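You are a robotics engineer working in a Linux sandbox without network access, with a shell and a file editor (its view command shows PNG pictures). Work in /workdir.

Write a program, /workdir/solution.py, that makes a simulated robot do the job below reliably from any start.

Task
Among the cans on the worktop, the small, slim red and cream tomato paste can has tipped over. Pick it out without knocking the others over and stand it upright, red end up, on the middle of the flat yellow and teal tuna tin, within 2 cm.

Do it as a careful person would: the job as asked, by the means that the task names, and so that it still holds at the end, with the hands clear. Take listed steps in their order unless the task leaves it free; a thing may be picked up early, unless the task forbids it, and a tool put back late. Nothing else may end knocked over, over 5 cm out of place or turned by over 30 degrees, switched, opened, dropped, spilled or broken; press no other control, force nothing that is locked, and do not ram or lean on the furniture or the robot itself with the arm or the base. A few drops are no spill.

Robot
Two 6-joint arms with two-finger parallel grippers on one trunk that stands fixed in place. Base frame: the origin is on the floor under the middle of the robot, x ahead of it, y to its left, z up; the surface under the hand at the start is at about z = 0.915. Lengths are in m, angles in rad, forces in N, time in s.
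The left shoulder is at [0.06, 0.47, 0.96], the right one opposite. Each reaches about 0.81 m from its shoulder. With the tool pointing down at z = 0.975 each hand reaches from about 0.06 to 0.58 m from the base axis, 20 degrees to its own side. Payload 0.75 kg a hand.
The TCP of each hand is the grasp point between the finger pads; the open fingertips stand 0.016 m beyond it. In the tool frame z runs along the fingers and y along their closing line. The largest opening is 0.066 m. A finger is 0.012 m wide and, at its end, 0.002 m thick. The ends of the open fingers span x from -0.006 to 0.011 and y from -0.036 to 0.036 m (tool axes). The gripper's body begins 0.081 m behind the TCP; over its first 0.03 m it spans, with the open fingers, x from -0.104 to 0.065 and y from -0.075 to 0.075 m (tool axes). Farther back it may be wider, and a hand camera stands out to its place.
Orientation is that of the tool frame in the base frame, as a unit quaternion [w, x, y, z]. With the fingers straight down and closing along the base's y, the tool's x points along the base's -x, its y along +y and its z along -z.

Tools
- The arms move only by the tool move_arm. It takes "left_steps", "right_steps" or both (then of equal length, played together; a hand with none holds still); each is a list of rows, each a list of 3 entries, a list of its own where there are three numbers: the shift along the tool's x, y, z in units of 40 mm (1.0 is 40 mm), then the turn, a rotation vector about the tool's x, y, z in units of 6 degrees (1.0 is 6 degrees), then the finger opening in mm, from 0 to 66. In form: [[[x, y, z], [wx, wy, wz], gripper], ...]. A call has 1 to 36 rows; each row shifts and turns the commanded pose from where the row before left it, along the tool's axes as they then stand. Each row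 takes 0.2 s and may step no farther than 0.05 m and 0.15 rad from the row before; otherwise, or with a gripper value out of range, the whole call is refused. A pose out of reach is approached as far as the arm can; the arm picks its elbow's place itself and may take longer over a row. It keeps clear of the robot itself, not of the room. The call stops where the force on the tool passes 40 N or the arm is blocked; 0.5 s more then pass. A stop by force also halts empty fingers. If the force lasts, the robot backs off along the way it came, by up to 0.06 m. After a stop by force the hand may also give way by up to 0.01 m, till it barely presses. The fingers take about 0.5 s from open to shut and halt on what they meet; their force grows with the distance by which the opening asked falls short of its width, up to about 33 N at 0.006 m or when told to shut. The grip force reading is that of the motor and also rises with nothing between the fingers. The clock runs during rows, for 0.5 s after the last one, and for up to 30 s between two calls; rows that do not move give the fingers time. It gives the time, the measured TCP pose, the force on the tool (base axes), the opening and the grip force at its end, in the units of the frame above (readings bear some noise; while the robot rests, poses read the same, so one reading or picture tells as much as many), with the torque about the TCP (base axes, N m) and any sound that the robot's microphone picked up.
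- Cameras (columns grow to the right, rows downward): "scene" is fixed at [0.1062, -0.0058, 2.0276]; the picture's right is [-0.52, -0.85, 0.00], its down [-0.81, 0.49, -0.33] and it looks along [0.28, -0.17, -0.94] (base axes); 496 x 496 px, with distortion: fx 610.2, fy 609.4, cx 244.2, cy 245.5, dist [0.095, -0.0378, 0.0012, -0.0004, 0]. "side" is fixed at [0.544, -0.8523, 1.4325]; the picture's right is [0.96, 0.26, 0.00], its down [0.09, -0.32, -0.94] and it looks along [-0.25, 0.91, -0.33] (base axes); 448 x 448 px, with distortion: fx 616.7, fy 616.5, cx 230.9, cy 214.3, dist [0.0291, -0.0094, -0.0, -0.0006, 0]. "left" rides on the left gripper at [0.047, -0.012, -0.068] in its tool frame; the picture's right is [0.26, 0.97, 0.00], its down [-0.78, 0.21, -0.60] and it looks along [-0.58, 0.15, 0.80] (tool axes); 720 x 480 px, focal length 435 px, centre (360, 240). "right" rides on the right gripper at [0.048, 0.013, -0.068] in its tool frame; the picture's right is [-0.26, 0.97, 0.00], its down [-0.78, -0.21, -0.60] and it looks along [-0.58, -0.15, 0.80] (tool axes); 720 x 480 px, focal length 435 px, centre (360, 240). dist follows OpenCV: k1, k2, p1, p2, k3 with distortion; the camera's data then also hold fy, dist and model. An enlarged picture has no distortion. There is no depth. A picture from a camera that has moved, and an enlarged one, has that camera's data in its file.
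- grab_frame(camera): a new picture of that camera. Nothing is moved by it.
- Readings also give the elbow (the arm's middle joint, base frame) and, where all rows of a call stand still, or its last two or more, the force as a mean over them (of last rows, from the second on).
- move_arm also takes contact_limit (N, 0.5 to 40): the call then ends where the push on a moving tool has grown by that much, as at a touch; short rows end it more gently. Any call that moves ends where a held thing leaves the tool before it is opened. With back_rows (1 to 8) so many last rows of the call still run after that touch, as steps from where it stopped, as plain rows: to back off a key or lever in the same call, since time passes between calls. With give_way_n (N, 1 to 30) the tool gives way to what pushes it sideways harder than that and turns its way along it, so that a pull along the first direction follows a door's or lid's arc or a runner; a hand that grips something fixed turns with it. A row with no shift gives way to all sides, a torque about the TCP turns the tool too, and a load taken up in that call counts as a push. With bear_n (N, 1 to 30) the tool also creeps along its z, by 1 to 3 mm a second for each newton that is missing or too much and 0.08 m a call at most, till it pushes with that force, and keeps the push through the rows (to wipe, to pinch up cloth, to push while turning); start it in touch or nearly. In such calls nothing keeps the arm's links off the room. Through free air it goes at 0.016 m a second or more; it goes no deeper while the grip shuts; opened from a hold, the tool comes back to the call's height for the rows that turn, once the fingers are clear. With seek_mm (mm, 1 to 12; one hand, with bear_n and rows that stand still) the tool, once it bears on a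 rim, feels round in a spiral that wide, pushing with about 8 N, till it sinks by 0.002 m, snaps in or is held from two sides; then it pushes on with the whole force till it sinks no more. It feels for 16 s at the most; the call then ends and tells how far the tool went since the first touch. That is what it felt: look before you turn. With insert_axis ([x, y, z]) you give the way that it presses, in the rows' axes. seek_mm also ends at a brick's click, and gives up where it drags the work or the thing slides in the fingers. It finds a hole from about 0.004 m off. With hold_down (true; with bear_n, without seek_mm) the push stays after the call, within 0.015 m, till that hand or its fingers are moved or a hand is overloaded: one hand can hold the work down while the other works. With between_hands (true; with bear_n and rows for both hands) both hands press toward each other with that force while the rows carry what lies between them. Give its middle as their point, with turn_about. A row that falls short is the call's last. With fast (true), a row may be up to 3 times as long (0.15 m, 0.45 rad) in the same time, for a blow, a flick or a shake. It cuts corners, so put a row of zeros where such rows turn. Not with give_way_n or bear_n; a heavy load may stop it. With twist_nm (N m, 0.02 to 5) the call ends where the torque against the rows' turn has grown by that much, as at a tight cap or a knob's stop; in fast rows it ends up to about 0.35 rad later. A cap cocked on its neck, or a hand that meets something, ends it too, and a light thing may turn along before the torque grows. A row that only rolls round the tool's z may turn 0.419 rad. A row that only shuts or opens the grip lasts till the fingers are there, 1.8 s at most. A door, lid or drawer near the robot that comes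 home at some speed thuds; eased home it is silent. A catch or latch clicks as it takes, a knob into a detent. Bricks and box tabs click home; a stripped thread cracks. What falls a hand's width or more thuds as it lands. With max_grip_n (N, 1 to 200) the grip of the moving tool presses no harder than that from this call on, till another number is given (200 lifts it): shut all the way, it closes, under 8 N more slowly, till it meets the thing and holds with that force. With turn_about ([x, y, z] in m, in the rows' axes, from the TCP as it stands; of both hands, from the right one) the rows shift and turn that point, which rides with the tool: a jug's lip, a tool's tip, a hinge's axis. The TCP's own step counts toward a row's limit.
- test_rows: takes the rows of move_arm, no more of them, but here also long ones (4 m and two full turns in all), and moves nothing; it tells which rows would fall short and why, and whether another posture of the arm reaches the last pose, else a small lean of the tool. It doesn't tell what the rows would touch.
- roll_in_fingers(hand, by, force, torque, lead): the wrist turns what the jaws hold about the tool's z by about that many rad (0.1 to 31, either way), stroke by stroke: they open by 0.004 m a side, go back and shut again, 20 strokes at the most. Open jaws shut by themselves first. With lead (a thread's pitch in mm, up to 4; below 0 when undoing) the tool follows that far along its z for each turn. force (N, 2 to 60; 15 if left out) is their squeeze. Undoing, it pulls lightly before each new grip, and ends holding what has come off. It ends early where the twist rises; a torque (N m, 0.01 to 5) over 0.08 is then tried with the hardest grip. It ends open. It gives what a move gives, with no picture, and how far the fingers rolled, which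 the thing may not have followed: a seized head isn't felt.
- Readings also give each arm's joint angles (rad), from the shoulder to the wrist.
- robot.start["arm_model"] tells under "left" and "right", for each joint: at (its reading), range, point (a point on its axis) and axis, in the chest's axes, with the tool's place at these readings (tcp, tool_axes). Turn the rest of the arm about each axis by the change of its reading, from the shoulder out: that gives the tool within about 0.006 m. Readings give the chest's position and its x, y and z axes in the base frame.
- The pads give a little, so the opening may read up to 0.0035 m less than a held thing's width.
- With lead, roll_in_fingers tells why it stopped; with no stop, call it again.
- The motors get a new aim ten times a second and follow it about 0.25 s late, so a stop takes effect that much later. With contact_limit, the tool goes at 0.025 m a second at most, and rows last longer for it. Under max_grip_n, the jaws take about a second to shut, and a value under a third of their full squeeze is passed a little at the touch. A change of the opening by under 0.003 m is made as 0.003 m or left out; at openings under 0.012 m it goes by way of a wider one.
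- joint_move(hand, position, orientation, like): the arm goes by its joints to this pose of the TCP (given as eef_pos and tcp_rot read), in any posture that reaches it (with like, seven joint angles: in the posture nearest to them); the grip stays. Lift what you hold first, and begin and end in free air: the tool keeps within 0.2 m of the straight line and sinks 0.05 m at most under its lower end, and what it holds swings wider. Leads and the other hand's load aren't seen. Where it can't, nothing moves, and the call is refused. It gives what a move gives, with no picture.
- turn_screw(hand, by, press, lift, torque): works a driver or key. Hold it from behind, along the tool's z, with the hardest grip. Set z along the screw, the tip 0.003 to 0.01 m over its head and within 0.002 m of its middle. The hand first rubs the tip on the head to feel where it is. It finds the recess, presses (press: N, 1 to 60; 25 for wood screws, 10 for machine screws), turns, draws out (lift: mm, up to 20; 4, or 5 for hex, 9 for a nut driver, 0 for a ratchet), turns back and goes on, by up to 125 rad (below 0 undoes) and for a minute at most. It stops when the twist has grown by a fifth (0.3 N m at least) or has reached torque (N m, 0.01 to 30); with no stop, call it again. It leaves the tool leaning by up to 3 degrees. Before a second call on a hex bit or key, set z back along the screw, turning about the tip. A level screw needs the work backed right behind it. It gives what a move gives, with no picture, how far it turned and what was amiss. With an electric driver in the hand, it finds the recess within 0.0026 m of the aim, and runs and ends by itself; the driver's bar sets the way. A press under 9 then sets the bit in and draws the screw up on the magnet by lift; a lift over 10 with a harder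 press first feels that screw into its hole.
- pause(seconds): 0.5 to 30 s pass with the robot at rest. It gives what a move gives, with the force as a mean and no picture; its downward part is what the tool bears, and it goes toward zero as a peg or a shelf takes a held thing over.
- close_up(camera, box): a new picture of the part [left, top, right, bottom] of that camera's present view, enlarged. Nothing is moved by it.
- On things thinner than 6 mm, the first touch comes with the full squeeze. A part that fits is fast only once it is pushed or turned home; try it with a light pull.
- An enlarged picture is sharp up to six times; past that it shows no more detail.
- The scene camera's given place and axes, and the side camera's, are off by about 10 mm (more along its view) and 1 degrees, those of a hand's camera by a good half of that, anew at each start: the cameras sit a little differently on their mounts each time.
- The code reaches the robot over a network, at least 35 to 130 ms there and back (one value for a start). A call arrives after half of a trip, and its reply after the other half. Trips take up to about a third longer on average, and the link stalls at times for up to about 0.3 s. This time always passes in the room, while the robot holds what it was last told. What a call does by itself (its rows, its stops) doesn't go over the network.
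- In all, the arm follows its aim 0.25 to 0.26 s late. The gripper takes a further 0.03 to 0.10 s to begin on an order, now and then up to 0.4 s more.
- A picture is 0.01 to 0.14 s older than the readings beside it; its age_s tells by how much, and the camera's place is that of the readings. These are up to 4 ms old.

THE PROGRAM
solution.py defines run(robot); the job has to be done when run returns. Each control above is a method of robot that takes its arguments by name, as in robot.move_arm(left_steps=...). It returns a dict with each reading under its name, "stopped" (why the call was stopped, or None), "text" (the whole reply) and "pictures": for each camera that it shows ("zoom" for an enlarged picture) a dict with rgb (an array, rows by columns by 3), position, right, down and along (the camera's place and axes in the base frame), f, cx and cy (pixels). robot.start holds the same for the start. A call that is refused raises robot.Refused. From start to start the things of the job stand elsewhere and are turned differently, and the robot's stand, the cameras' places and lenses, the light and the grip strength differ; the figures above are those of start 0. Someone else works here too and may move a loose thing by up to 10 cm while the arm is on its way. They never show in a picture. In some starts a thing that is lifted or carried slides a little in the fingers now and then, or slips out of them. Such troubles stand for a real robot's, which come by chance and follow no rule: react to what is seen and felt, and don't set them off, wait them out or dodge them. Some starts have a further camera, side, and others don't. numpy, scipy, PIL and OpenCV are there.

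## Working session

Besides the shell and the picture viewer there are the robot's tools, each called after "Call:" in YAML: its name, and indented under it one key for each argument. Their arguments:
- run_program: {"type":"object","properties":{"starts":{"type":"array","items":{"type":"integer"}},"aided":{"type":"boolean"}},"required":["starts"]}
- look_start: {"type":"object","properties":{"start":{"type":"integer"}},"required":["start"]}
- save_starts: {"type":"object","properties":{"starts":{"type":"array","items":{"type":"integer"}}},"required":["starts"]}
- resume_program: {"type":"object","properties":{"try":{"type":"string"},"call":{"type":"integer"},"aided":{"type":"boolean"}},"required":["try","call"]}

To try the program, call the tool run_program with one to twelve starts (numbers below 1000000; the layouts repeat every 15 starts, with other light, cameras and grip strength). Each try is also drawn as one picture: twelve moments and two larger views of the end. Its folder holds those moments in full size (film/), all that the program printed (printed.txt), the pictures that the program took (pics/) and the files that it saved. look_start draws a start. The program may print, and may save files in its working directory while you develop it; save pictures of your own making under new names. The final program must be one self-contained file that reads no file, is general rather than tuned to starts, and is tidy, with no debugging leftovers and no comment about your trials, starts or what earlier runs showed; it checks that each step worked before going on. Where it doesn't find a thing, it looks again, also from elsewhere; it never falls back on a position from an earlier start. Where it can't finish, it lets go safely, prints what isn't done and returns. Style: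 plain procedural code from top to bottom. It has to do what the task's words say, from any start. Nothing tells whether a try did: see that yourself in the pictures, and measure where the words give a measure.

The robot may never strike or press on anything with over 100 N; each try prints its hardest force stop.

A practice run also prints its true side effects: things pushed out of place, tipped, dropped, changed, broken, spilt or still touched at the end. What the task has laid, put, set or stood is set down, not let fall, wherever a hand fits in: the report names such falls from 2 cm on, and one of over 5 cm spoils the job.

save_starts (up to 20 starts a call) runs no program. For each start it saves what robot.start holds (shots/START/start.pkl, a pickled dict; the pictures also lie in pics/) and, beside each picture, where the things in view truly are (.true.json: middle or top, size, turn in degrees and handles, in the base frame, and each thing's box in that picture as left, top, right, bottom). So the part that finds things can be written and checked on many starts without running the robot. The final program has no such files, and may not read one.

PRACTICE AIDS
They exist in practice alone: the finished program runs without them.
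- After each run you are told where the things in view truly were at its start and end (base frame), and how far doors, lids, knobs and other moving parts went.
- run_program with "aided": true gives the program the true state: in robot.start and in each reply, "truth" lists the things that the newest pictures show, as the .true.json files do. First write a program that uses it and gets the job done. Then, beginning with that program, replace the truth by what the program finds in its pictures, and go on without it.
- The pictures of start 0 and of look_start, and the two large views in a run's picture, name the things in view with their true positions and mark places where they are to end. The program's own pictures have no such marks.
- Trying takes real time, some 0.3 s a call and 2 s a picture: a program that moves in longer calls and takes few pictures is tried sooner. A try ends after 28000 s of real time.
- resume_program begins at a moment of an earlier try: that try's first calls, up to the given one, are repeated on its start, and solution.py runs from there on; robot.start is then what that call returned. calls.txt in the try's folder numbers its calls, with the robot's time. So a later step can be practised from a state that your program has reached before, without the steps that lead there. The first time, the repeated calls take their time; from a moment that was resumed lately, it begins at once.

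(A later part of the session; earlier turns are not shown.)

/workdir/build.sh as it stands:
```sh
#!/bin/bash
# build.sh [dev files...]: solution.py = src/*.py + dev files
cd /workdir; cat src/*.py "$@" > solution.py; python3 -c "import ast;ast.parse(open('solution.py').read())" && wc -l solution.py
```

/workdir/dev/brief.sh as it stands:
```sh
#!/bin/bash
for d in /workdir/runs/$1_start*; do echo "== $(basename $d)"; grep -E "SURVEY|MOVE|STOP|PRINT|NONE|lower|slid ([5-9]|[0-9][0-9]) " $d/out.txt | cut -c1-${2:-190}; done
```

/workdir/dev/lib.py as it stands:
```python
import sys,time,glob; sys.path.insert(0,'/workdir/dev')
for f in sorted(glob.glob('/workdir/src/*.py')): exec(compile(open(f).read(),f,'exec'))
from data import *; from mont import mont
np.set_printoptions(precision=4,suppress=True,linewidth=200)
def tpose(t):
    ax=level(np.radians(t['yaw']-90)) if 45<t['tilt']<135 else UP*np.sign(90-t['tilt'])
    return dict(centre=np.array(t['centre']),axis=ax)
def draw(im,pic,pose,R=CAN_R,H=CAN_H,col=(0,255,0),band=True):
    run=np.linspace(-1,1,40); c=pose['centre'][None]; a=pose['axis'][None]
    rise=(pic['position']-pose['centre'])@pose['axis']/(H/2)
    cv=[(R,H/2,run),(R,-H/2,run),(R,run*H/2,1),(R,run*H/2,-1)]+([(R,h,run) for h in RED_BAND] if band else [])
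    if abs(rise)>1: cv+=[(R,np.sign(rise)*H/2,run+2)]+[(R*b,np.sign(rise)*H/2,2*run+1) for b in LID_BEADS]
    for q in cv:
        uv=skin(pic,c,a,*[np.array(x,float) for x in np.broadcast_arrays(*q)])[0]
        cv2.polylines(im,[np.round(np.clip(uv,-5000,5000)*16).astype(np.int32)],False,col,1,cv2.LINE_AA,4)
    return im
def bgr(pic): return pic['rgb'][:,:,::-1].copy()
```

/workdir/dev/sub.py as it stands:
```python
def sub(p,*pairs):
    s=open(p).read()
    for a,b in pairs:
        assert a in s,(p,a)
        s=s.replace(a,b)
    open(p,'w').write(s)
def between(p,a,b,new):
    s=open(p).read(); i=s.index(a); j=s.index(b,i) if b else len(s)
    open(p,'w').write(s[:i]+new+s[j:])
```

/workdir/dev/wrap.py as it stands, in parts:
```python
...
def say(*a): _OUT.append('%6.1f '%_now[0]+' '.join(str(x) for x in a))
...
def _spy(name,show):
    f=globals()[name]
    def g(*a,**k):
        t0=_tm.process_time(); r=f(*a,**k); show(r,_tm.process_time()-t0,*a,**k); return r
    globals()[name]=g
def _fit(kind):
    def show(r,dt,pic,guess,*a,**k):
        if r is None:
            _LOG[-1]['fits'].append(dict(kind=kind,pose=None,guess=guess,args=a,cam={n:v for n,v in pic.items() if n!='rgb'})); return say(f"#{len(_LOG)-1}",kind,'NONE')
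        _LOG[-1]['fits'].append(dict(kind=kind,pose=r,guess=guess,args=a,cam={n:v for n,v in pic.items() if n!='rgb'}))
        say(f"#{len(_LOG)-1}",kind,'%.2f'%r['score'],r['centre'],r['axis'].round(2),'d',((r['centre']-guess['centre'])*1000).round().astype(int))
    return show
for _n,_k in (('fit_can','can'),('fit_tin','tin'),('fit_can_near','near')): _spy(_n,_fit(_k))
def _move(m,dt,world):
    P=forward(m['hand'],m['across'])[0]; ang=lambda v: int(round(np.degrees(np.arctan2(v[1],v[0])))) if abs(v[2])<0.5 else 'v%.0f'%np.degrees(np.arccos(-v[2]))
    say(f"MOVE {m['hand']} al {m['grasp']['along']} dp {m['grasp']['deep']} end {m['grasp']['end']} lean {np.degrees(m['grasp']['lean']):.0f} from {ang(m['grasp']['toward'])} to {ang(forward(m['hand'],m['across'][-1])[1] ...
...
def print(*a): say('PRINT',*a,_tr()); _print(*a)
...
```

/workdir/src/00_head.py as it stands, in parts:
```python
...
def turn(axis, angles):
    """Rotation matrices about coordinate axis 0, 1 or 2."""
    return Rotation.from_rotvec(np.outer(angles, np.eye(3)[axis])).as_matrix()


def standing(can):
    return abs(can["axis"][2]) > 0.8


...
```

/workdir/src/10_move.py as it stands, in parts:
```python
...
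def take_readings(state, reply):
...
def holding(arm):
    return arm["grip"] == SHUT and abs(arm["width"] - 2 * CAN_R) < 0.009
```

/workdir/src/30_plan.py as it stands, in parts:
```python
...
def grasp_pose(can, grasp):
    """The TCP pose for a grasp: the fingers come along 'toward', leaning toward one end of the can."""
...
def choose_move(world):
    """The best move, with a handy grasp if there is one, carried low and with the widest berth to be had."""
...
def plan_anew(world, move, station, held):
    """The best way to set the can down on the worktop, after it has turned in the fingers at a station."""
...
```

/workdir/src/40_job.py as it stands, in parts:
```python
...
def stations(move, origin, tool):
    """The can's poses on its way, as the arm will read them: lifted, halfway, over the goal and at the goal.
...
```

```bash
cd /workdir && cat > dev/t_pivot.py <<'EOF'
exec(open('/workdir/dev/lib.py').read())
import pickle,collections
W=[]
for f in sorted(glob.glob('runs/015_*/log.pkl')+glob.glob('runs/021_*/log.pkl')):
    ws=[e['world'] for e in pickle.load(open(f,'rb')) if 'world' in e]
    for w in ws[:2]:
        w={k:(v.astype(float) if k.startswith('to_') else v) for k,v in w.items()}; w['failed']=[]
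        if not w['can']['on_tin']: W.append((f[5:-8],w))
res=collections.defaultdict(collections.Counter); rng=np.random.default_rng(0); T=[]
for n,w in W[int(sys.argv[1])::2]:
    m=choose_move(w); origin=dict(m['can'],shift=np.zeros(3),was=m['can']['axis'])
    st=stations(m,origin,grasp_pose(m['can'],m['grasp'])[1])
    for k in range(3):
        for ang in ((-20,20) if standing(m['can']) else (-60,-30,20,40,65)):
            R=turn(1,[np.radians(-ang)])[0]; ax=R@m['held']['axis']
            held=dict(axis=ax,centre=R@m['held']['centre']-ax*rng.uniform(0,0.015)*np.sign(ang))
            t=time.process_time()
            try:
                m2=plan_anew(w,m,st[k],held); r='stand' if standing(m2['goal']) else 'lay'
                assert np.allclose(m2['held']['axis'],ax,atol=1e-6) and np.allclose(m2['held']['centre'],held['centre'],atol=1e-6)
            except Retry: r='NONE'
            T.append(time.process_time()-t)
            res[('up' if standing(m['can']) else 'lie',ang,k)][r]+=1
for k in sorted(res): print(k,dict(res[k]))
print(np.percentile(T,[50,90,100]),'lean after +20:',np.degrees(np.arctan2(-(turn(1,[np.radians(-20)])[0]@m['held']['axis'])[2],-(turn(1,[np.radians(-20)])[0]@m['held']['axis'])[0])),np.degrees(m['grasp']['lean']))
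EOF
(timeout 560 python3 dev/t_pivot.py 0 > /tmp/p0.txt 2>&1 &) ; timeout 560 python3 dev/t_pivot.py 1; sleep 5; cat /tmp/p0.txt
```

```text
('lie', -60, 0) {'lay': 2, 'NONE': 1}
('lie', -60, 1) {'lay': 2, 'NONE': 1}
('lie', -60, 2) {'NONE': 3}
('lie', -30, 0) {'lay': 3}
('lie', -30, 1) {'lay': 3}
('lie', -30, 2) {'lay': 3}
('lie', 20, 0) {'stand': 3}
('lie', 20, 1) {'stand': 3}
('lie', 20, 2) {'stand': 3}
('lie', 40, 0) {'stand': 3}
('lie', 40, 1) {'stand': 3}
('lie', 40, 2) {'stand': 3}
('lie', 65, 0) {'stand': 3}
('lie', 65, 1) {'stand': 3}
('lie', 65, 2) {'stand': 3}
('up', -20, 0) {'stand': 10, 'lay': 2}
('up', -20, 1) {'stand': 10, 'lay': 2}
('up', -20, 2) {'stand': 10, 'lay': 2}
('up', 20, 0) {'stand': 10, 'NONE': 1, 'lay': 1}
('up', 20, 1) {'stand': 10, 'NONE': 1, 'lay': 1}
('up', 20, 2) {'stand': 10, 'NONE': 1, 'lay': 1}
[0.0804 0.4451 7.2073] lean after +20: 64.99999999999999 45.0
```

```bash
cd /workdir && cat > dev/loosen.py <<'EOF'


# ======== dev: loosen the grip once so that the can pivots
_sh=see_held; _c=dict(n=0,done=0); _rs=np.random.default_rng(); _at=int(_rs.integers(1,4))
_hg=handy_grasps
def handy_grasps(can,to_stand):
    g=_hg(can,to_stand)
    return [dict(x,along=0.018) for x in g] if not _c['done'] and not standing(can) else g
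_tc=take_can
def take_can(*a):
    _c['n']=0; return _tc(*a)
def see_held(robot,state,h):
    if _c['n']==_at and _c['done']<1 and holding(state[h]):
        _c['done']+=1; h0=state[h]['held']['axis']
        for f in (8,5,3.5,2.5,2,1.5,1):
            robot.move_arm(**{h+'_steps':[[[0,0,0],[0,0,0],0]]*2},max_grip_n=f)
            take_readings(state,robot.move_arm(**{h+'_steps':[[[0,0,0],[0,0,0],0]]*2},max_grip_n=200))
            _sh(robot,state,h); a=np.degrees(np.arccos(min(1,state[h]['held']['axis']@h0)))
            say('PRINT loosened at',_at,'force',f,'pivot %.0f'%a)
            if a>16: break
    _c['n']+=1
    return _sh(robot,state,h)
EOF
python3 - <<'EOF'
exec(open('dev/sub.py').read())
sub('dev/wrap.py',("_spy(_n,_fit(_k))\n","_spy(_n,_fit(_k))\n_spy('fit_can_held',_fit('inhand'))\n"))
EOF
./build.sh dev/wrap.py dev/loosen.py
```

```text
1249 solution.py
```

Call:
run_program:
  starts: [4,1,9]
  aided: true

```text
start 4: the program ran to its end; ended at 199 s after 163 calls; force stops 0; side effects: none; picture: runs/022_start4/film.png
truly, at the start (base frame, m): tomato paste can middle [0.48, 0.106, 0.942], turned -90.0 degrees; tuna can middle [0.46, -0.133, 0.935], turned -84.0 degrees; buckle middle [0.425, 0.555, 0.92], turned -60.0 degrees; cherry fizz can middle [0.43, 0.25, 0.976], turned -90.0 degrees; brass key middle [0.392, 0.654, 0.916], turned to -0.0 degrees (shut -70.0, open 70.0); steel key middle [0.428, 0.632, 0.916], turned to -0.0 degrees (shut -70.0, open 70.0); phone middle [0.55, 0.42, 0.92], turned -12.0 degrees; mild coffee pod middle [0.588, -0.464, 0.939], turned -102.0 degrees; decaf coffee pod middle [0.586, -0.52, 0.939], turned -96.0 degrees; dark coffee pod middle [0.589, -0.408, 0.939], turned -73.0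 degrees; gum pack flap middle [0.411, 0.747, 0.939], turned to -0.0 degrees (shut 0.0, open 150.0); coffee pod tray middle [0.59, -0.47, 0.926], turned -90.0 degrees; gum pack middle [0.411, 0.765, 0.932], turned -98.0 degrees; blue mug middle [0.589, -0.663, 0.961], turned 110.0 degrees; iced tea can middle [0.59, 0.24, 0.976], turned -90.0 degrees; white mug middle [0.601, -0.286, 0.961], turned -120.0 degrees
truly, at the end (base frame, m): tomato paste can middle [0.463, -0.133, 0.997], turned -123.0 degrees; tuna can middle [0.46, -0.133, 0.935], turned -84.0 degrees; buckle middle [0.425, 0.555, 0.92], turned -60.0 degrees; brass key middle [0.392, 0.654, 0.916], turned to -0.0 degrees (shut -70.0, open 70.0); cherry fizz can middle [0.43, 0.25, 0.976], turned -90.0 degrees; steel key middle [0.428, 0.632, 0.916], turned to -0.0 degrees (shut -70.0, open 70.0); phone middle [0.55, 0.42, 0.92], turned -12.0 degrees; mild coffee pod middle [0.588, -0.464, 0.939], turned -102.0 degrees; decaf coffee pod middle [0.586, -0.52, 0.939], turned -96.0 degrees; gum pack flap middle [0.411, 0.747, 0.939], turned to -0.0 degrees (shut 0.0, open 150.0); dark coffee pod middle [0.589, -0.408, 0.939], turned -73.0 degrees; coffee pod tray middle [0.59, -0.47, 0.926], turned -90.0 degrees; gum pack middle [0.411, 0.765, 0.932], turned -98.0 degrees; blue mug middle [0.589, -0.663, 0.961], turned 110.0 degrees; iced tea can middle [0.59, 0.24, 0.976], turned -90.0 degrees; white mug middle [0.601, -0.286, 0.961], turned -120.0 degrees
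truly, parts that move: brass key turns from -70 (shut) to 70 (open) degrees: -0 at the start, -0 to -0 on the way, -0 at the end; steel key turns from -70 (shut) to 70 (open) degrees: -0 at the start, -0 to -0 on the way, -0 at the end; gum pack flap turns from 0 (shut) to 150 (open) degrees: -0 at the start, -0 to -0 on the way, -0 at the end; coffee maker lid turns from 0 (shut) to 85 (open) degrees: -0 at the start, -0 to -0 on the way, -0 at the end
Starting over: the left arm was stopped: stopped in row 7 (left hand): the held thing left the tool; the commanded pose is now the measured one.
Starting over: the left arm was stopped: stopped in row 6 (left hand): the held thing left the tool; the commanded pose is now the measured one.
Starting over: the right arm was stopped: stopped in row 7 (right hand): the held thing left the tool; the commanded pose is now the measured one.
Done: the can stands on the tin, red end up, 2 mm off its middle.

start 1: the program ran to its end; ended at 159 s after 133 calls; force stops 0; side effects: none; picture: runs/022_start1/film.png
truly, at the start (base frame, m): tomato paste can middle [0.43, 0.106, 0.942], turned -90.0 degrees; tuna can middle [0.341, -0.18, 0.935], turned -73.0 degrees; buckle middle [0.375, 0.555, 0.92], turned -60.0 degrees; cherry fizz can middle [0.38, 0.25, 0.976], turned -90.0 degrees; steel key middle [0.378, 0.632, 0.916], turned to -0.0 degrees (shut -70.0, open 70.0); brass key middle [0.342, 0.654, 0.916], turned to -0.0 degrees (shut -70.0, open 70.0); phone middle [0.5, 0.42, 0.92], turned -12.0 degrees; house keys middle [0.37, 0.66, 0.916], turned -100.0 degrees; mild coffee pod middle [0.538, -0.464, 0.939], turned -102.0 degrees; decaf coffee pod middle [0.536, -0.52, 0.939], turned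 -96.0 degrees; dark coffee pod middle [0.539, -0.408, 0.939], turned -73.0 degrees; coffee pod tray middle [0.54, -0.47, 0.926], turned -90.0 degrees; gum pack flap middle [0.361, 0.747, 0.939], turned to -0.0 degrees (shut 0.0, open 150.0); blue mug middle [0.539, -0.663, 0.961], turned 110.0 degrees; iced tea can middle [0.54, 0.24, 0.976], turned -90.0 degrees; white mug middle [0.551, -0.286, 0.961], turned -120.0 degrees
truly, at the end (base frame, m): tomato paste can middle [0.347, -0.177, 0.997], turned 65.0 degrees; tuna can middle [0.341, -0.18, 0.935], turned -73.0 degrees; cherry fizz can middle [0.38, 0.25, 0.976], turned -90.0 degrees; phone middle [0.5, 0.42, 0.92], turned -12.0 degrees; mild coffee pod middle [0.538, -0.464, 0.939], turned -102.0 degrees; decaf coffee pod middle [0.536, -0.52, 0.939], turned -96.0 degrees; dark coffee pod middle [0.539, -0.408, 0.939], turned -73.0 degrees; coffee pod tray middle [0.54, -0.47, 0.926], turned -90.0 degrees; gum pack flap middle [0.361, 0.747, 0.939], turned to -0.0 degrees (shut 0.0, open 150.0); blue mug middle [0.539, -0.663, 0.961], turned 110.0 degrees; white mug middle [0.551, -0.286, 0.961], turned -120.0 degrees; gum pack middle [0.361, 0.765, 0.932], turned -98.0 degrees; iced tea can middle [0.54, 0.24, 0.976], turned -90.0 degrees; coffee maker lid middle [0.679, -0.39, 1.141], turned to -0.0 degrees (shut 0.0, open 85.0); color swatch case middle [0.628, 0.415, 0.918], turned -98.0 degrees; lanyard middle [0.521, 0.726, 0.92]
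truly, parts that move: steel key turns from -70 (shut) to 70 (open) degrees: -0 at the start, -0 to -0 on the way, -0 at the end; brass key turns from -70 (shut) to 70 (open) degrees: -0 at the start, -0 to -0 on the way, -0 at the end; gum pack flap turns from 0 (shut) to 150 (open) degrees: -0 at the start, -0 to -0 on the way, -0 at the end; coffee maker lid turns from 0 (shut) to 85 (open) degrees: -0 at the start, -0 to -0 on the way, -0 at the end; coffee maker brew button slides from 0 (shut) to 2 (open) mm: -0 at the start, -0 to -0 on the way, -0 at the end
Starting over: the left arm was stopped: stopped in row 6 (left hand): the held thing left the tool; the commanded pose is now the measured one.
Done: the can stands on the tin, red end up, 8 mm off its middle.

start 9: the program ran to its end; ended at 134 s after 104 calls; force stops 0; side effects: none; picture: runs/022_start9/film.png
truly, at the start (base frame, m): tomato paste can middle [0.48, 0.006, 0.942], turned -90.0 degrees; tuna can middle [0.391, -0.053, 0.935], turned 35.0 degrees; buckle middle [0.425, 0.455, 0.92], turned -60.0 degrees; brass key middle [0.392, 0.554, 0.916], turned to -0.0 degrees (shut -70.0, open 70.0); steel key middle [0.428, 0.532, 0.916], turned to -0.0 degrees (shut -70.0, open 70.0); house keys middle [0.42, 0.56, 0.916], turned -100.0 degrees; gum pack flap middle [0.411, 0.647, 0.939], turned to -0.0 degrees (shut 0.0, open 150.0); gum pack middle [0.411, 0.665, 0.932], turned -98.0 degrees; dark coffee pod middle [0.589, -0.508, 0.939], turned -73.0 degrees; mild coffee pod middle [0.588, -0.564, 0.939], turned -102.0 degrees; phone middle [0.55, 0.32, 0.92], turned -12.0 degrees; memory stick middle [0.507, 0.67, 0.919], turned -125.0 degrees; white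 mug middle [0.601, -0.386, 0.961], turned -120.0 degrees; coffee pod tray middle [0.59, -0.57, 0.926], turned -90.0 degrees; decaf coffee pod middle [0.586, -0.62, 0.939], turned -96.0 degrees; ginger soda can middle [0.56, -0.24, 0.976], turned -90.0 degrees
truly, at the end (base frame, m): tomato paste can middle [0.382, -0.053, 0.997], turned 39.0 degrees; tuna can middle [0.391, -0.053, 0.935], turned 35.0 degrees; buckle middle [0.425, 0.455, 0.92], turned -60.0 degrees; brass key middle [0.392, 0.554, 0.916], turned to -0.0 degrees (shut -70.0, open 70.0); steel key middle [0.428, 0.532, 0.916], turned to -0.0 degrees (shut -70.0, open 70.0); gum pack flap middle [0.411, 0.647, 0.939], turned to -0.0 degrees (shut 0.0, open 150.0); gum pack middle [0.411, 0.665, 0.932], turned -98.0 degrees; dark coffee pod middle [0.589, -0.508, 0.939], turned -73.0 degrees; mild coffee pod middle [0.588, -0.564, 0.939], turned -102.0 degrees; memory stick middle [0.507, 0.67, 0.919], turned -125.0 degrees; white mug middle [0.601, -0.386, 0.961], turned -120.0 degrees; phone middle [0.55, 0.32, 0.92], turned -12.0 degrees; coffee pod tray middle [0.59, -0.57, 0.926], turned -90.0 degrees; decaf coffee pod middle [0.586, -0.62, 0.939], turned -96.0 degrees; ginger soda can middle [0.56, -0.24, 0.976], turned -90.0 degrees; lanyard middle [0.571, 0.626, 0.92]
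truly, parts that move: brass key turns from -70 (shut) to 70 (open) degrees: -0 at the start, -0 to -0 on the way, -0 at the end; steel key turns from -70 (shut) to 70 (open) degrees: -0 at the start, -0 to -0 on the way, -0 at the end; gum pack flap turns from 0 (shut) to 150 (open) degrees: -0 at the start, -0 to -0 on the way, -0 at the end; coffee maker lid turns from 0 (shut) to 85 (open) degrees: -0 at the start, -0 to -0 on the way, -0 at the end
Done: the can stands on the tin, red end up, 9 mm off its middle.
```

```bash
cd /workdir && dev/brief.sh 022 165
```

```text
== 022_start1
   0.0 SURVEY [0.4263 0.125  0.942 ] [-1.   -0.02  0.  ] tin [ 0.3439 -0.1609  0.955 ] off inf TRUE [0.43, 0.106, 0.942] tilt 90 tin [0.341, -0.18, 0.935]
   0.0 MOVE left al 0.018 dp 0.003 end 1 lean 32 from v0 to -21 goal [ 0.4    -0.025   0.9575] lift [-0.0212 -0.0005  0.0645] 0.1s
  23.5 STOP stopped in row 6 (left hand): the held thing left the tool; the commanded pose is now the measured one
  23.5 PRINT Starting over: the left arm was stopped: stopped in row 6 (left hand): the held thing left the tool; the commanded pose is now the measured one. TRUE [0
  32.8 SURVEY [0.4134 0.1249 0.942 ] [-1.   -0.03  0.  ] tin [ 0.3438 -0.1609  0.955 ] off inf TRUE [0.417, 0.106, 0.942] tilt 90 tin [0.341, -0.18, 0.935]
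  32.8 MOVE left al 0.018 dp 0.003 end 1 lean 32 from v0 to -21 goal [0.375  0.     0.9575] lift [-0.0212 -0.0007  0.0645] 0.1s
  57.4 PRINT loosened at 1 force 8 pivot 1
  60.5 PRINT loosened at 1 force 5 pivot 1
  63.2 PRINT loosened at 1 force 3.5 pivot 0
  66.2 PRINT loosened at 1 force 2.5 pivot 0
  68.9 PRINT loosened at 1 force 2 pivot 1
  71.7 PRINT loosened at 1 force 1.5 pivot 1
  74.5 PRINT loosened at 1 force 1 pivot 0
  93.3 lower True [  0.5  -0.8 -26.1] z [2, 2, 0, -4, -8, -13, -16, -20, -24, -26, -26, -26, -26] fz [3, 5, 5, 4, 4, 5, 5, 5, 7, 9, 2] sense [ 1  1  1 -1 -1  1] [ 1 
 105.3 SURVEY [0.385  0.0023 0.9575] [0. 0. 1.] tin [ 0.3439 -0.1609  0.955 ] off inf TRUE [0.386, -0.016, 0.957] tilt 0 tin [0.341, -0.18, 0.935]
 105.3 MOVE right al 0.008 dp 0.003 end 1.0 lean 45 from 20 to 20 goal [ 0.3439 -0.1609  0.9975] lift [-0.0265 -0.0099  0.068 ] 0.1s
 143.4 lower True [  0.3   1.  -24.9] z [0, -2, 0, -3, -8, -11, -15, -20, -24, -25, -25, -25, -25] fz [-2, 4, 6, 5, 5, 6, 5, 8, 12, 16, 0] sense [ 1  1 -1 -1 -1  1] 
 153.6 SURVEY [ 0.3488 -0.1591  0.9975] [0. 0. 1.] tin [ 0.3407 -0.1605  0.955 ] off 0.008256461364636107 TRUE [0.347, -0.177, 0.997] tilt 0 tin [0.341, -0.18, 0.935
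 153.6 PRINT Done: the can stands on the tin, red end up, 8 mm off its middle. TRUE [0.347, -0.177, 0.997] tilt 0 tin [0.341, -0.18, 0.935]
== 022_start4
   0.0 SURVEY [0.5023 0.1264 0.942 ] [-1.   -0.02 -0.  ] tin [ 0.4831 -0.1152  0.955 ] off inf TRUE [0.48, 0.106, 0.942] tilt 90 tin [0.46, -0.133, 0.935]
   0.0 MOVE left al 0.018 dp 0.003 end 1 lean 32 from v0 to -12 goal [0.475  0.025  0.9575] lift [-0.053  -0.0008  0.0645] 0.1s
  25.8 STOP stopped in row 7 (left hand): the held thing left the tool; the commanded pose is now the measured one
  25.8 PRINT Starting over: the left arm was stopped: stopped in row 7 (left hand): the held thing left the tool; the commanded pose is now the measured one. TRUE [0
  35.0 SURVEY [0.4491 0.1238 0.942 ] [-1.   -0.01  0.  ] tin [ 0.4831 -0.1152  0.955 ] off inf TRUE [0.43, 0.104, 0.942] tilt 90 tin [0.46, -0.133, 0.935]
  35.0 MOVE left al 0.018 dp 0.003 end 1 lean 32 from v0 to -14 goal [0.45   0.025  0.9575] lift [-0.0212 -0.0001  0.0645] 0.1s
  60.5 STOP stopped in row 6 (left hand): the held thing left the tool; the commanded pose is now the measured one
  60.5 PRINT Starting over: the left arm was stopped: stopped in row 6 (left hand): the held thing left the tool; the commanded pose is now the measured one. TRUE [0
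  69.7 SURVEY [0.4516 0.1213 0.9575] [0. 0. 1.] tin [ 0.4831 -0.1152  0.955 ] off inf TRUE [0.434, 0.102, 0.957] tilt 0 tin [0.46, -0.133, 0.935]
  69.7 MOVE right al 0.008 dp 0.003 end 1.0 lean 35 from 36 to 20 goal [ 0.4831 -0.1152  0.9975] lift [-0.0263 -0.0195  0.068 ] 0.0s
  93.8 held slid 7 [3. 0. 6.] 36 w 0.0519
  97.5 STOP stopped in row 7 (right hand): the held thing left the tool; the commanded pose is now the measured one
  97.5 PRINT Starting over: the right arm was stopped: stopped in row 7 (right hand): the held thing left the tool; the commanded pose is now the measured one. TRUE 
 105.6 SURVEY [0.4258 0.1033 0.9575] [0. 0. 1.] tin [ 0.4831 -0.1152  0.955 ] off inf TRUE [0.408, 0.084, 0.957] tilt 0 tin [0.46, -0.133, 0.935]
 105.6 MOVE right al 0.008 dp 0.003 end 1.0 lean 45 from 37 to 20 goal [ 0.4831 -0.1152  0.9975] lift [-0.0225 -0.0172  0.068 ] 0.1s
 151.1 held slid 7 [14. -0.  0.] 47 w 0.0495
 151.1 PRINT loosened at 2 force 8 pivot 4
 153.9 PRINT loosened at 2 force 5 pivot 4
 156.9 PRINT loosened at 2 force 3.5 pivot 4
 159.9 PRINT loosened at 2 force 2.5 pivot 4
 163.3 PRINT loosened at 2 force 2 pivot 4
 166.3 PRINT loosened at 2 force 1.5 pivot 4
 169.3 PRINT loosened at 2 force 1 pivot 4
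 185.6 lower True [ -1.1   0.6 -26. ] z [-3, -3, 0, -4, -6, -9, -11, -12, -16, -19, -24, -26, -26, -26, -26] fz [-9, 4, 5, 5, 5, 6, 5, 5, 6, 8, 12, 14, -2] sense [ 1
 196.1 SURVEY [ 0.4835 -0.1161  0.9975] [0. 0. 1.] tin [ 0.4828 -0.1146  0.955 ] off 0.0016392184648837728 TRUE [0.463, -0.133, 0.997] tilt 0 tin [0.46, -0.133, 0.93
 196.1 PRINT Done: the can stands on the tin, red end up, 2 mm off its middle. TRUE [0.463, -0.133, 0.997] tilt 0 tin [0.46, -0.133, 0.935]
== 022_start9
   0.0 SURVEY [ 0.4718 -0.0151  0.942 ] [-1.  0.  0.] tin [ 0.3814 -0.0725  0.955 ] off inf TRUE [0.48, 0.006, 0.942] tilt 90 tin [0.391, -0.053, 0.935]
   0.0 MOVE left al 0.018 dp 0.003 end 1 lean 32 from v10 to -20 goal [0.35   0.05   0.9575] lift [-0.0212  0.0059  0.0645] 0.1s
  34.2 PRINT loosened at 3 force 8 pivot 0
  37.2 PRINT loosened at 3 force 5 pivot 0
  40.1 PRINT loosened at 3 force 3.5 pivot 8
  43.0 PRINT loosened at 3 force 2.5 pivot 11
  46.5 PRINT loosened at 3 force 2 pivot 24
  46.5 MOVE left al 0.018690412330951523 dp 0.008409538312509342 end 1 lean 54 from -20 to -20 goal [0.375  0.275  0.9575] lift [-0.0795  0.0295  0.028 ] 1.0s
  68.9 lower True [  1.2  -1.8 -22.9] z [32, 28, 0, -4, -8, -11, -16, -19, -22, -22, -22, -23] fz [6, 6, 6, 6, 7, 6, 9, 13, 17, 2] sense [ 1  1  1 -1 -1  1] [ 1  1  
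  77.3 SURVEY [0.3797 0.2706 0.9575] [0. 0. 1.] tin [ 0.3815 -0.0723  0.955 ] off inf TRUE [0.383, 0.29, 0.957] tilt 0 tin [0.391, -0.053, 0.935]
  77.3 MOVE left al 0.008 dp 0.003 end 1.0 lean 35 from 3 to -9 goal [ 0.3815 -0.0723  0.9975] lift [-0.0818 -0.0044  0.068 ] 1.0s
 118.1 lower True [ -0.1   0.4 -20.9] z [-2, -4, 0, -2, -5, -9, -10, -14, -15, -16, -19, -22, -21] fz [-11, 1, 1, 2, 0, 0, 0, 4, 5, 5, -7] sense [ 1 -1 -1  1  1 -1] 
 130.6 SURVEY [ 0.374  -0.0719  0.9975] [0. 0. 1.] tin [ 0.3828 -0.0718  0.955 ] off 0.008832211047713912 TRUE [0.382, -0.053, 0.997] tilt 0 tin [0.391, -0.053, 0.93
 130.6 PRINT Done: the can stands on the tin, red end up, 9 mm off its middle. TRUE [0.382, -0.053, 0.997] tilt 0 tin [0.391, -0.053, 0.935]
```

```bash
cd /workdir && python3 - <<'EOF'
exec(open('dev/sub.py').read())
between('dev/loosen.py',"        for f in (8,","            _sh(robot",'''        for f in np.arange(51.5,56,0.3):
            take_readings(state,robot.move_arm(**{h+'_steps':[[[0,0,0],[0,0,0],float(f)]]*3+[[[0,0,0],[0,0,0],0]]*2}))
''')
sub('dev/loosen.py',("integers(1,4)","integers(1,3)"),("if a>16","if a>25"),("'force',f","'open %.1f'%f"))
EOF
./build.sh dev/wrap.py dev/loosen.py
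```

```text
1248 solution.py
```

Call:
run_program:
  starts: [2,8,13]
  aided: true

```text
start 2: the program ran to its end; ended at 294 s after 203 calls; force stops 0; side effects: none; picture: runs/023_start2/film.png
truly, at the start (base frame, m): tomato paste can middle [0.43, 0.056, 0.942], turned -90.0 degrees; tuna can middle [0.317, -0.191, 0.935], turned 46.0 degrees; buckle middle [0.375, 0.505, 0.92], turned -60.0 degrees; steel key middle [0.378, 0.582, 0.916], turned to -0.0 degrees (shut -70.0, open 70.0); brass key middle [0.342, 0.604, 0.916], turned to -0.0 degrees (shut -70.0, open 70.0); house keys middle [0.37, 0.61, 0.916], turned -100.0 degrees; coffee maker brew button middle [0.609, -0.484, 1.111], slid to -0.0 (shut 0.0, open 0.002); gum pack flap middle [0.361, 0.697, 0.939], turned to -0.0 degrees (shut 0.0, open 150.0); dark coffee pod middle [0.539, -0.458, 0.939], turned -73.0 degrees; mild coffee pod middle [0.538, -0.514, 0.939], turned -102.0 degrees; phone middle [0.5, 0.37, 0.92], turned -12.0 degrees; cherry fizz can middle [0.38, 0.2, 0.976], turned -90.0 degrees; decaf coffee pod middle [0.536, -0.57, 0.939], turned -96.0 degrees; coffee pod tray middle [0.54, -0.52, 0.926], turned -90.0 degrees; gum pack middle [0.361, 0.715, 0.932], turned -98.0 degrees; white mug middle [0.551, -0.336, 0.961], turned -120.0 degrees
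truly, at the end (base frame, m): tomato paste can middle [0.314, -0.185, 0.997], turned 83.0 degrees; tuna can middle [0.317, -0.191, 0.935], turned 46.0 degrees; buckle middle [0.375, 0.505, 0.92], turned -60.0 degrees; steel key middle [0.378, 0.582, 0.916], turned to -0.0 degrees (shut -70.0, open 70.0); brass key middle [0.342, 0.604, 0.916], turned to -0.0 degrees (shut -70.0, open 70.0); coffee maker brew button middle [0.609, -0.484, 1.111], slid to -0.0 (shut 0.0, open 0.002); gum pack flap middle [0.361, 0.697, 0.939], turned to -0.0 degrees (shut 0.0, open 150.0); dark coffee pod middle [0.539, -0.458, 0.939], turned -73.0 degrees; mild coffee pod middle [0.538, -0.514, 0.939], turned -102.0 degrees; phone middle [0.5, 0.37, 0.92], turned -12.0 degrees; decaf coffee pod middle [0.536, -0.57, 0.939], turned -96.0 degrees; cherry fizz can middle [0.38, 0.2, 0.976], turned -90.0 degrees; coffee pod tray middle [0.54, -0.52, 0.926], turned -90.0 degrees; gum pack middle [0.361, 0.715, 0.932], turned -98.0 degrees; white mug middle [0.551, -0.336, 0.961], turned -120.0 degrees; coffee maker lid middle [0.679, -0.44, 1.141], turned to -0.0 degrees (shut 0.0, open 85.0)
truly, parts that move: steel key turns from -70 (shut) to 70 (open) degrees: -0 at the start, -0 to -0 on the way, -0 at the end; brass key turns from -70 (shut) to 70 (open) degrees: -0 at the start, -0 to -0 on the way, -0 at the end; coffee maker brew button slides from 0 (shut) to 2 (open) mm: -0 at the start, -0 to -0 on the way, -0 at the end; gum pack flap turns from 0 (shut) to 150 (open) degrees: -0 at the start, -0 to -0 on the way, -0 at the end; bar top drawer slides from 0 (shut) to 210 (open) mm: 0 at the start, 0 to 0 on the way, 0 at the end; coffee maker lid turns from 0 (shut) to 85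 (open) degrees: -0 at the start, -0 to -0 on the way, -0 at the end
Starting over: the left arm was stopped: stopped in row 6 (left hand): the held thing left the tool; the commanded pose is now the measured one.
Starting over: the left arm was stopped: stopped in row 5 (left hand): the held thing left the tool; the commanded pose is now the measured one.
Starting over: the can is not in the fingers.
Starting over: the can is not where it was.
Done: the can stands on the tin, red end up, 7 mm off its middle.

start 8: the program ran to its end; ended at 164 s after 113 calls; force stops 0; side effects: none; picture: runs/023_start8/film.png
truly, at the start (base frame, m): tomato paste can middle [0.43, 0.056, 0.942], turned -90.0 degrees; tuna can middle [0.342, -0.087, 0.935], turned -107.0 degrees; buckle middle [0.375, 0.505, 0.92], turned -60.0 degrees; steel key middle [0.378, 0.582, 0.916], turned to -0.0 degrees (shut -70.0, open 70.0); brass key middle [0.342, 0.604, 0.916], turned to -0.0 degrees (shut -70.0, open 70.0); house keys middle [0.37, 0.61, 0.916], turned -100.0 degrees; coffee maker brew button middle [0.609, -0.484, 1.111], slid to -0.0 (shut 0.0, open 0.002); gum pack flap middle [0.361, 0.697, 0.939], turned to -0.0 degrees (shut 0.0, open 150.0); dark coffee pod middle [0.539, -0.458, 0.939], turned -73.0 degrees; mild coffee pod middle [0.538, -0.514, 0.939], turned -102.0 degrees; phone middle [0.5, 0.37, 0.92], turned -12.0 degrees; decaf coffee pod middle [0.536, -0.57, 0.939], turned -96.0 degrees; cherry fizz can middle [0.38, 0.2, 0.976], turned -90.0 degrees; coffee pod tray middle [0.54, -0.52, 0.926], turned -90.0 degrees; gum pack middle [0.361, 0.715, 0.932], turned -98.0 degrees; white mug middle [0.551, -0.336, 0.961], turned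 -120.0 degrees
truly, at the end (base frame, m): tomato paste can middle [0.343, -0.084, 0.997], turned -24.0 degrees; tuna can middle [0.342, -0.087, 0.935], turned -107.0 degrees; coffee maker brew button middle [0.609, -0.484, 1.111], slid to -0.0 (shut 0.0, open 0.002); dark coffee pod middle [0.539, -0.458, 0.939], turned -73.0 degrees; mild coffee pod middle [0.538, -0.514, 0.939], turned -102.0 degrees; phone middle [0.5, 0.37, 0.92], turned -12.0 degrees; decaf coffee pod middle [0.536, -0.57, 0.939], turned -96.0 degrees; cherry fizz can middle [0.38, 0.2, 0.976], turned -90.0 degrees; coffee pod tray middle [0.54, -0.52, 0.926], turned -90.0 degrees; white mug middle [0.551, -0.336, 0.961], turned -120.0 degrees; coffee maker lid middle [0.679, -0.44, 1.141], turned to -0.0 degrees (shut 0.0, open 85.0); ginger soda can middle [0.51, -0.19, 0.976], turned -90.0 degrees; blue mug middle [0.539, -0.713, 0.961], turned 110.0 degrees; iced tea can middle [0.54, 0.19, 0.976], turned -90.0 degrees; color swatch case middle [0.628, 0.365, 0.918], turned -98.0 degrees; coffee maker middle [0.738, -0.44, 1.024], turned -90.0 degrees
truly, parts that move: steel key turns from -70 (shut) to 70 (open) degrees: -0 at the start, -0 to -0 on the way, -0 at the end; brass key turns from -70 (shut) to 70 (open) degrees: -0 at the start, -0 to -0 on the way, -0 at the end; coffee maker brew button slides from 0 (shut) to 2 (open) mm: -0 at the start, -0 to -0 on the way, -0 at the end; gum pack flap turns from 0 (shut) to 150 (open) degrees: -0 at the start, -0 to -0 on the way, -0 at the end; bar top drawer slides from 0 (shut) to 210 (open) mm: 0 at the start, 0 to 0 on the way, 0 at the end; coffee maker lid turns from 0 (shut) to 85 (open) degrees: -0 at the start, -0 to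 -0 on the way, -0 at the end; bar middle drawer slides from 0 (shut) to 210 (open) mm: 0 at the start, 0 to 0 on the way, 0 at the end
Starting over: the can is not in the fingers.
Starting over: there is no safe way to move the can.
Starting over: there is no safe way to move the can.
Done: the can stands on the tin, red end up, 4 mm off its middle.

start 13: the program ran to its end; ended at 405 s after 285 calls; force stops 0; side effects: none; picture: runs/023_start13/film.png
truly, at the start (base frame, m): tomato paste can middle [0.43, 0.106, 0.942], turned -90.0 degrees; tuna can middle [0.345, -0.169, 0.935], turned -150.0 degrees; buckle middle [0.375, 0.555, 0.92], turned -60.0 degrees; cherry fizz can middle [0.38, 0.25, 0.976], turned -90.0 degrees; steel key middle [0.378, 0.632, 0.916], turned to -0.0 degrees (shut -70.0, open 70.0); brass key middle [0.342, 0.654, 0.916], turned to -0.0 degrees (shut -70.0, open 70.0); coffee maker brew button middle [0.609, -0.434, 1.111], slid to -0.0 (shut 0.0, open 0.002); phone middle [0.5, 0.42, 0.92], turned -12.0 degrees; house keys middle [0.37, 0.66, 0.916], turned -100.0 degrees; mild coffee pod middle [0.538, -0.464, 0.939], turned -102.0 degrees; decaf coffee pod middle [0.536, -0.52, 0.939], turned -96.0 degrees; dark coffee pod middle [0.539, -0.408, 0.939], turned -73.0 degrees; coffee pod tray middle [0.54, -0.47, 0.926], turned -90.0 degrees; gum pack flap middle [0.361, 0.747, 0.939], turned to -0.0 degrees (shut 0.0, open 150.0); blue mug middle [0.539, -0.663, 0.961], turned 110.0 degrees; iced tea can middle [0.54, 0.24, 0.976], turned -90.0 degrees
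truly, at the end (base frame, m): tomato paste can middle [0.347, -0.166, 0.997], turned -165.0 degrees; tuna can middle [0.345, -0.169, 0.935], turned -150.0 degrees; buckle middle [0.375, 0.555, 0.92], turned -60.0 degrees; steel key middle [0.378, 0.632, 0.916], turned to -0.0 degrees (shut -70.0, open 70.0); cherry fizz can middle [0.38, 0.25, 0.976], turned -90.0 degrees; brass key middle [0.342, 0.654, 0.916], turned to -0.0 degrees (shut -70.0, open 70.0); coffee maker brew button middle [0.609, -0.434, 1.111], slid to -0.0 (shut 0.0, open 0.002); mild coffee pod middle [0.538, -0.464, 0.939], turned -102.0 degrees; phone middle [0.5, 0.42, 0.92], turned -12.0 degrees; decaf coffee pod middle [0.536, -0.52, 0.939], turned -96.0 degrees; dark coffee pod middle [0.539, -0.408, 0.939], turned -73.0 degrees; coffee pod tray middle [0.54, -0.47, 0.926], turned -90.0 degrees; gum pack flap middle [0.361, 0.747, 0.939], turned to -0.0 degrees (shut 0.0, open 150.0); blue mug middle [0.539, -0.663, 0.961], turned 110.0 degrees; white mug middle [0.551, -0.286, 0.961], turned -120.0 degrees; gum pack middle [0.361, 0.765, 0.932], turned -98.0 degrees
truly, parts that move: steel key turns from -70 (shut) to 70 (open) degrees: -0 at the start, -0 to -0 on the way, -0 at the end; brass key turns from -70 (shut) to 70 (open) degrees: -0 at the start, -0 to -0 on the way, -0 at the end; coffee maker brew button slides from 0 (shut) to 2 (open) mm: -0 at the start, -0 to -0 on the way, -0 at the end; gum pack flap turns from 0 (shut) to 150 (open) degrees: -0 at the start, -0 to -0 on the way, -0 at the end; bar top drawer slides from 0 (shut) to 210 (open) mm: 0 at the start, 0 to 0 on the way, 0 at the end; coffee maker lid turns from 0 (shut) to 85 (open) degrees: -0 at the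 start, -0 to -0 on the way, -0 at the end
Starting over: the left arm was stopped: stopped in row 6 (left hand): the held thing left the tool; the commanded pose is now the measured one.
Starting over: the left arm was stopped: stopped in row 7 (left hand): the held thing left the tool; the commanded pose is now the measured one.
Starting over: the can is not in the fingers.
Starting over: there is no safe way to move the can.
Starting over: there is no safe way to move the can.
Starting over: the can has slid in the fingers.
Starting over: the right arm was stopped: stopped in row 1 (right hand): the held thing left the tool; the commanded pose is now the measured one.
Done: the can stands on the tin, red end up, 5 mm off its middle.
```

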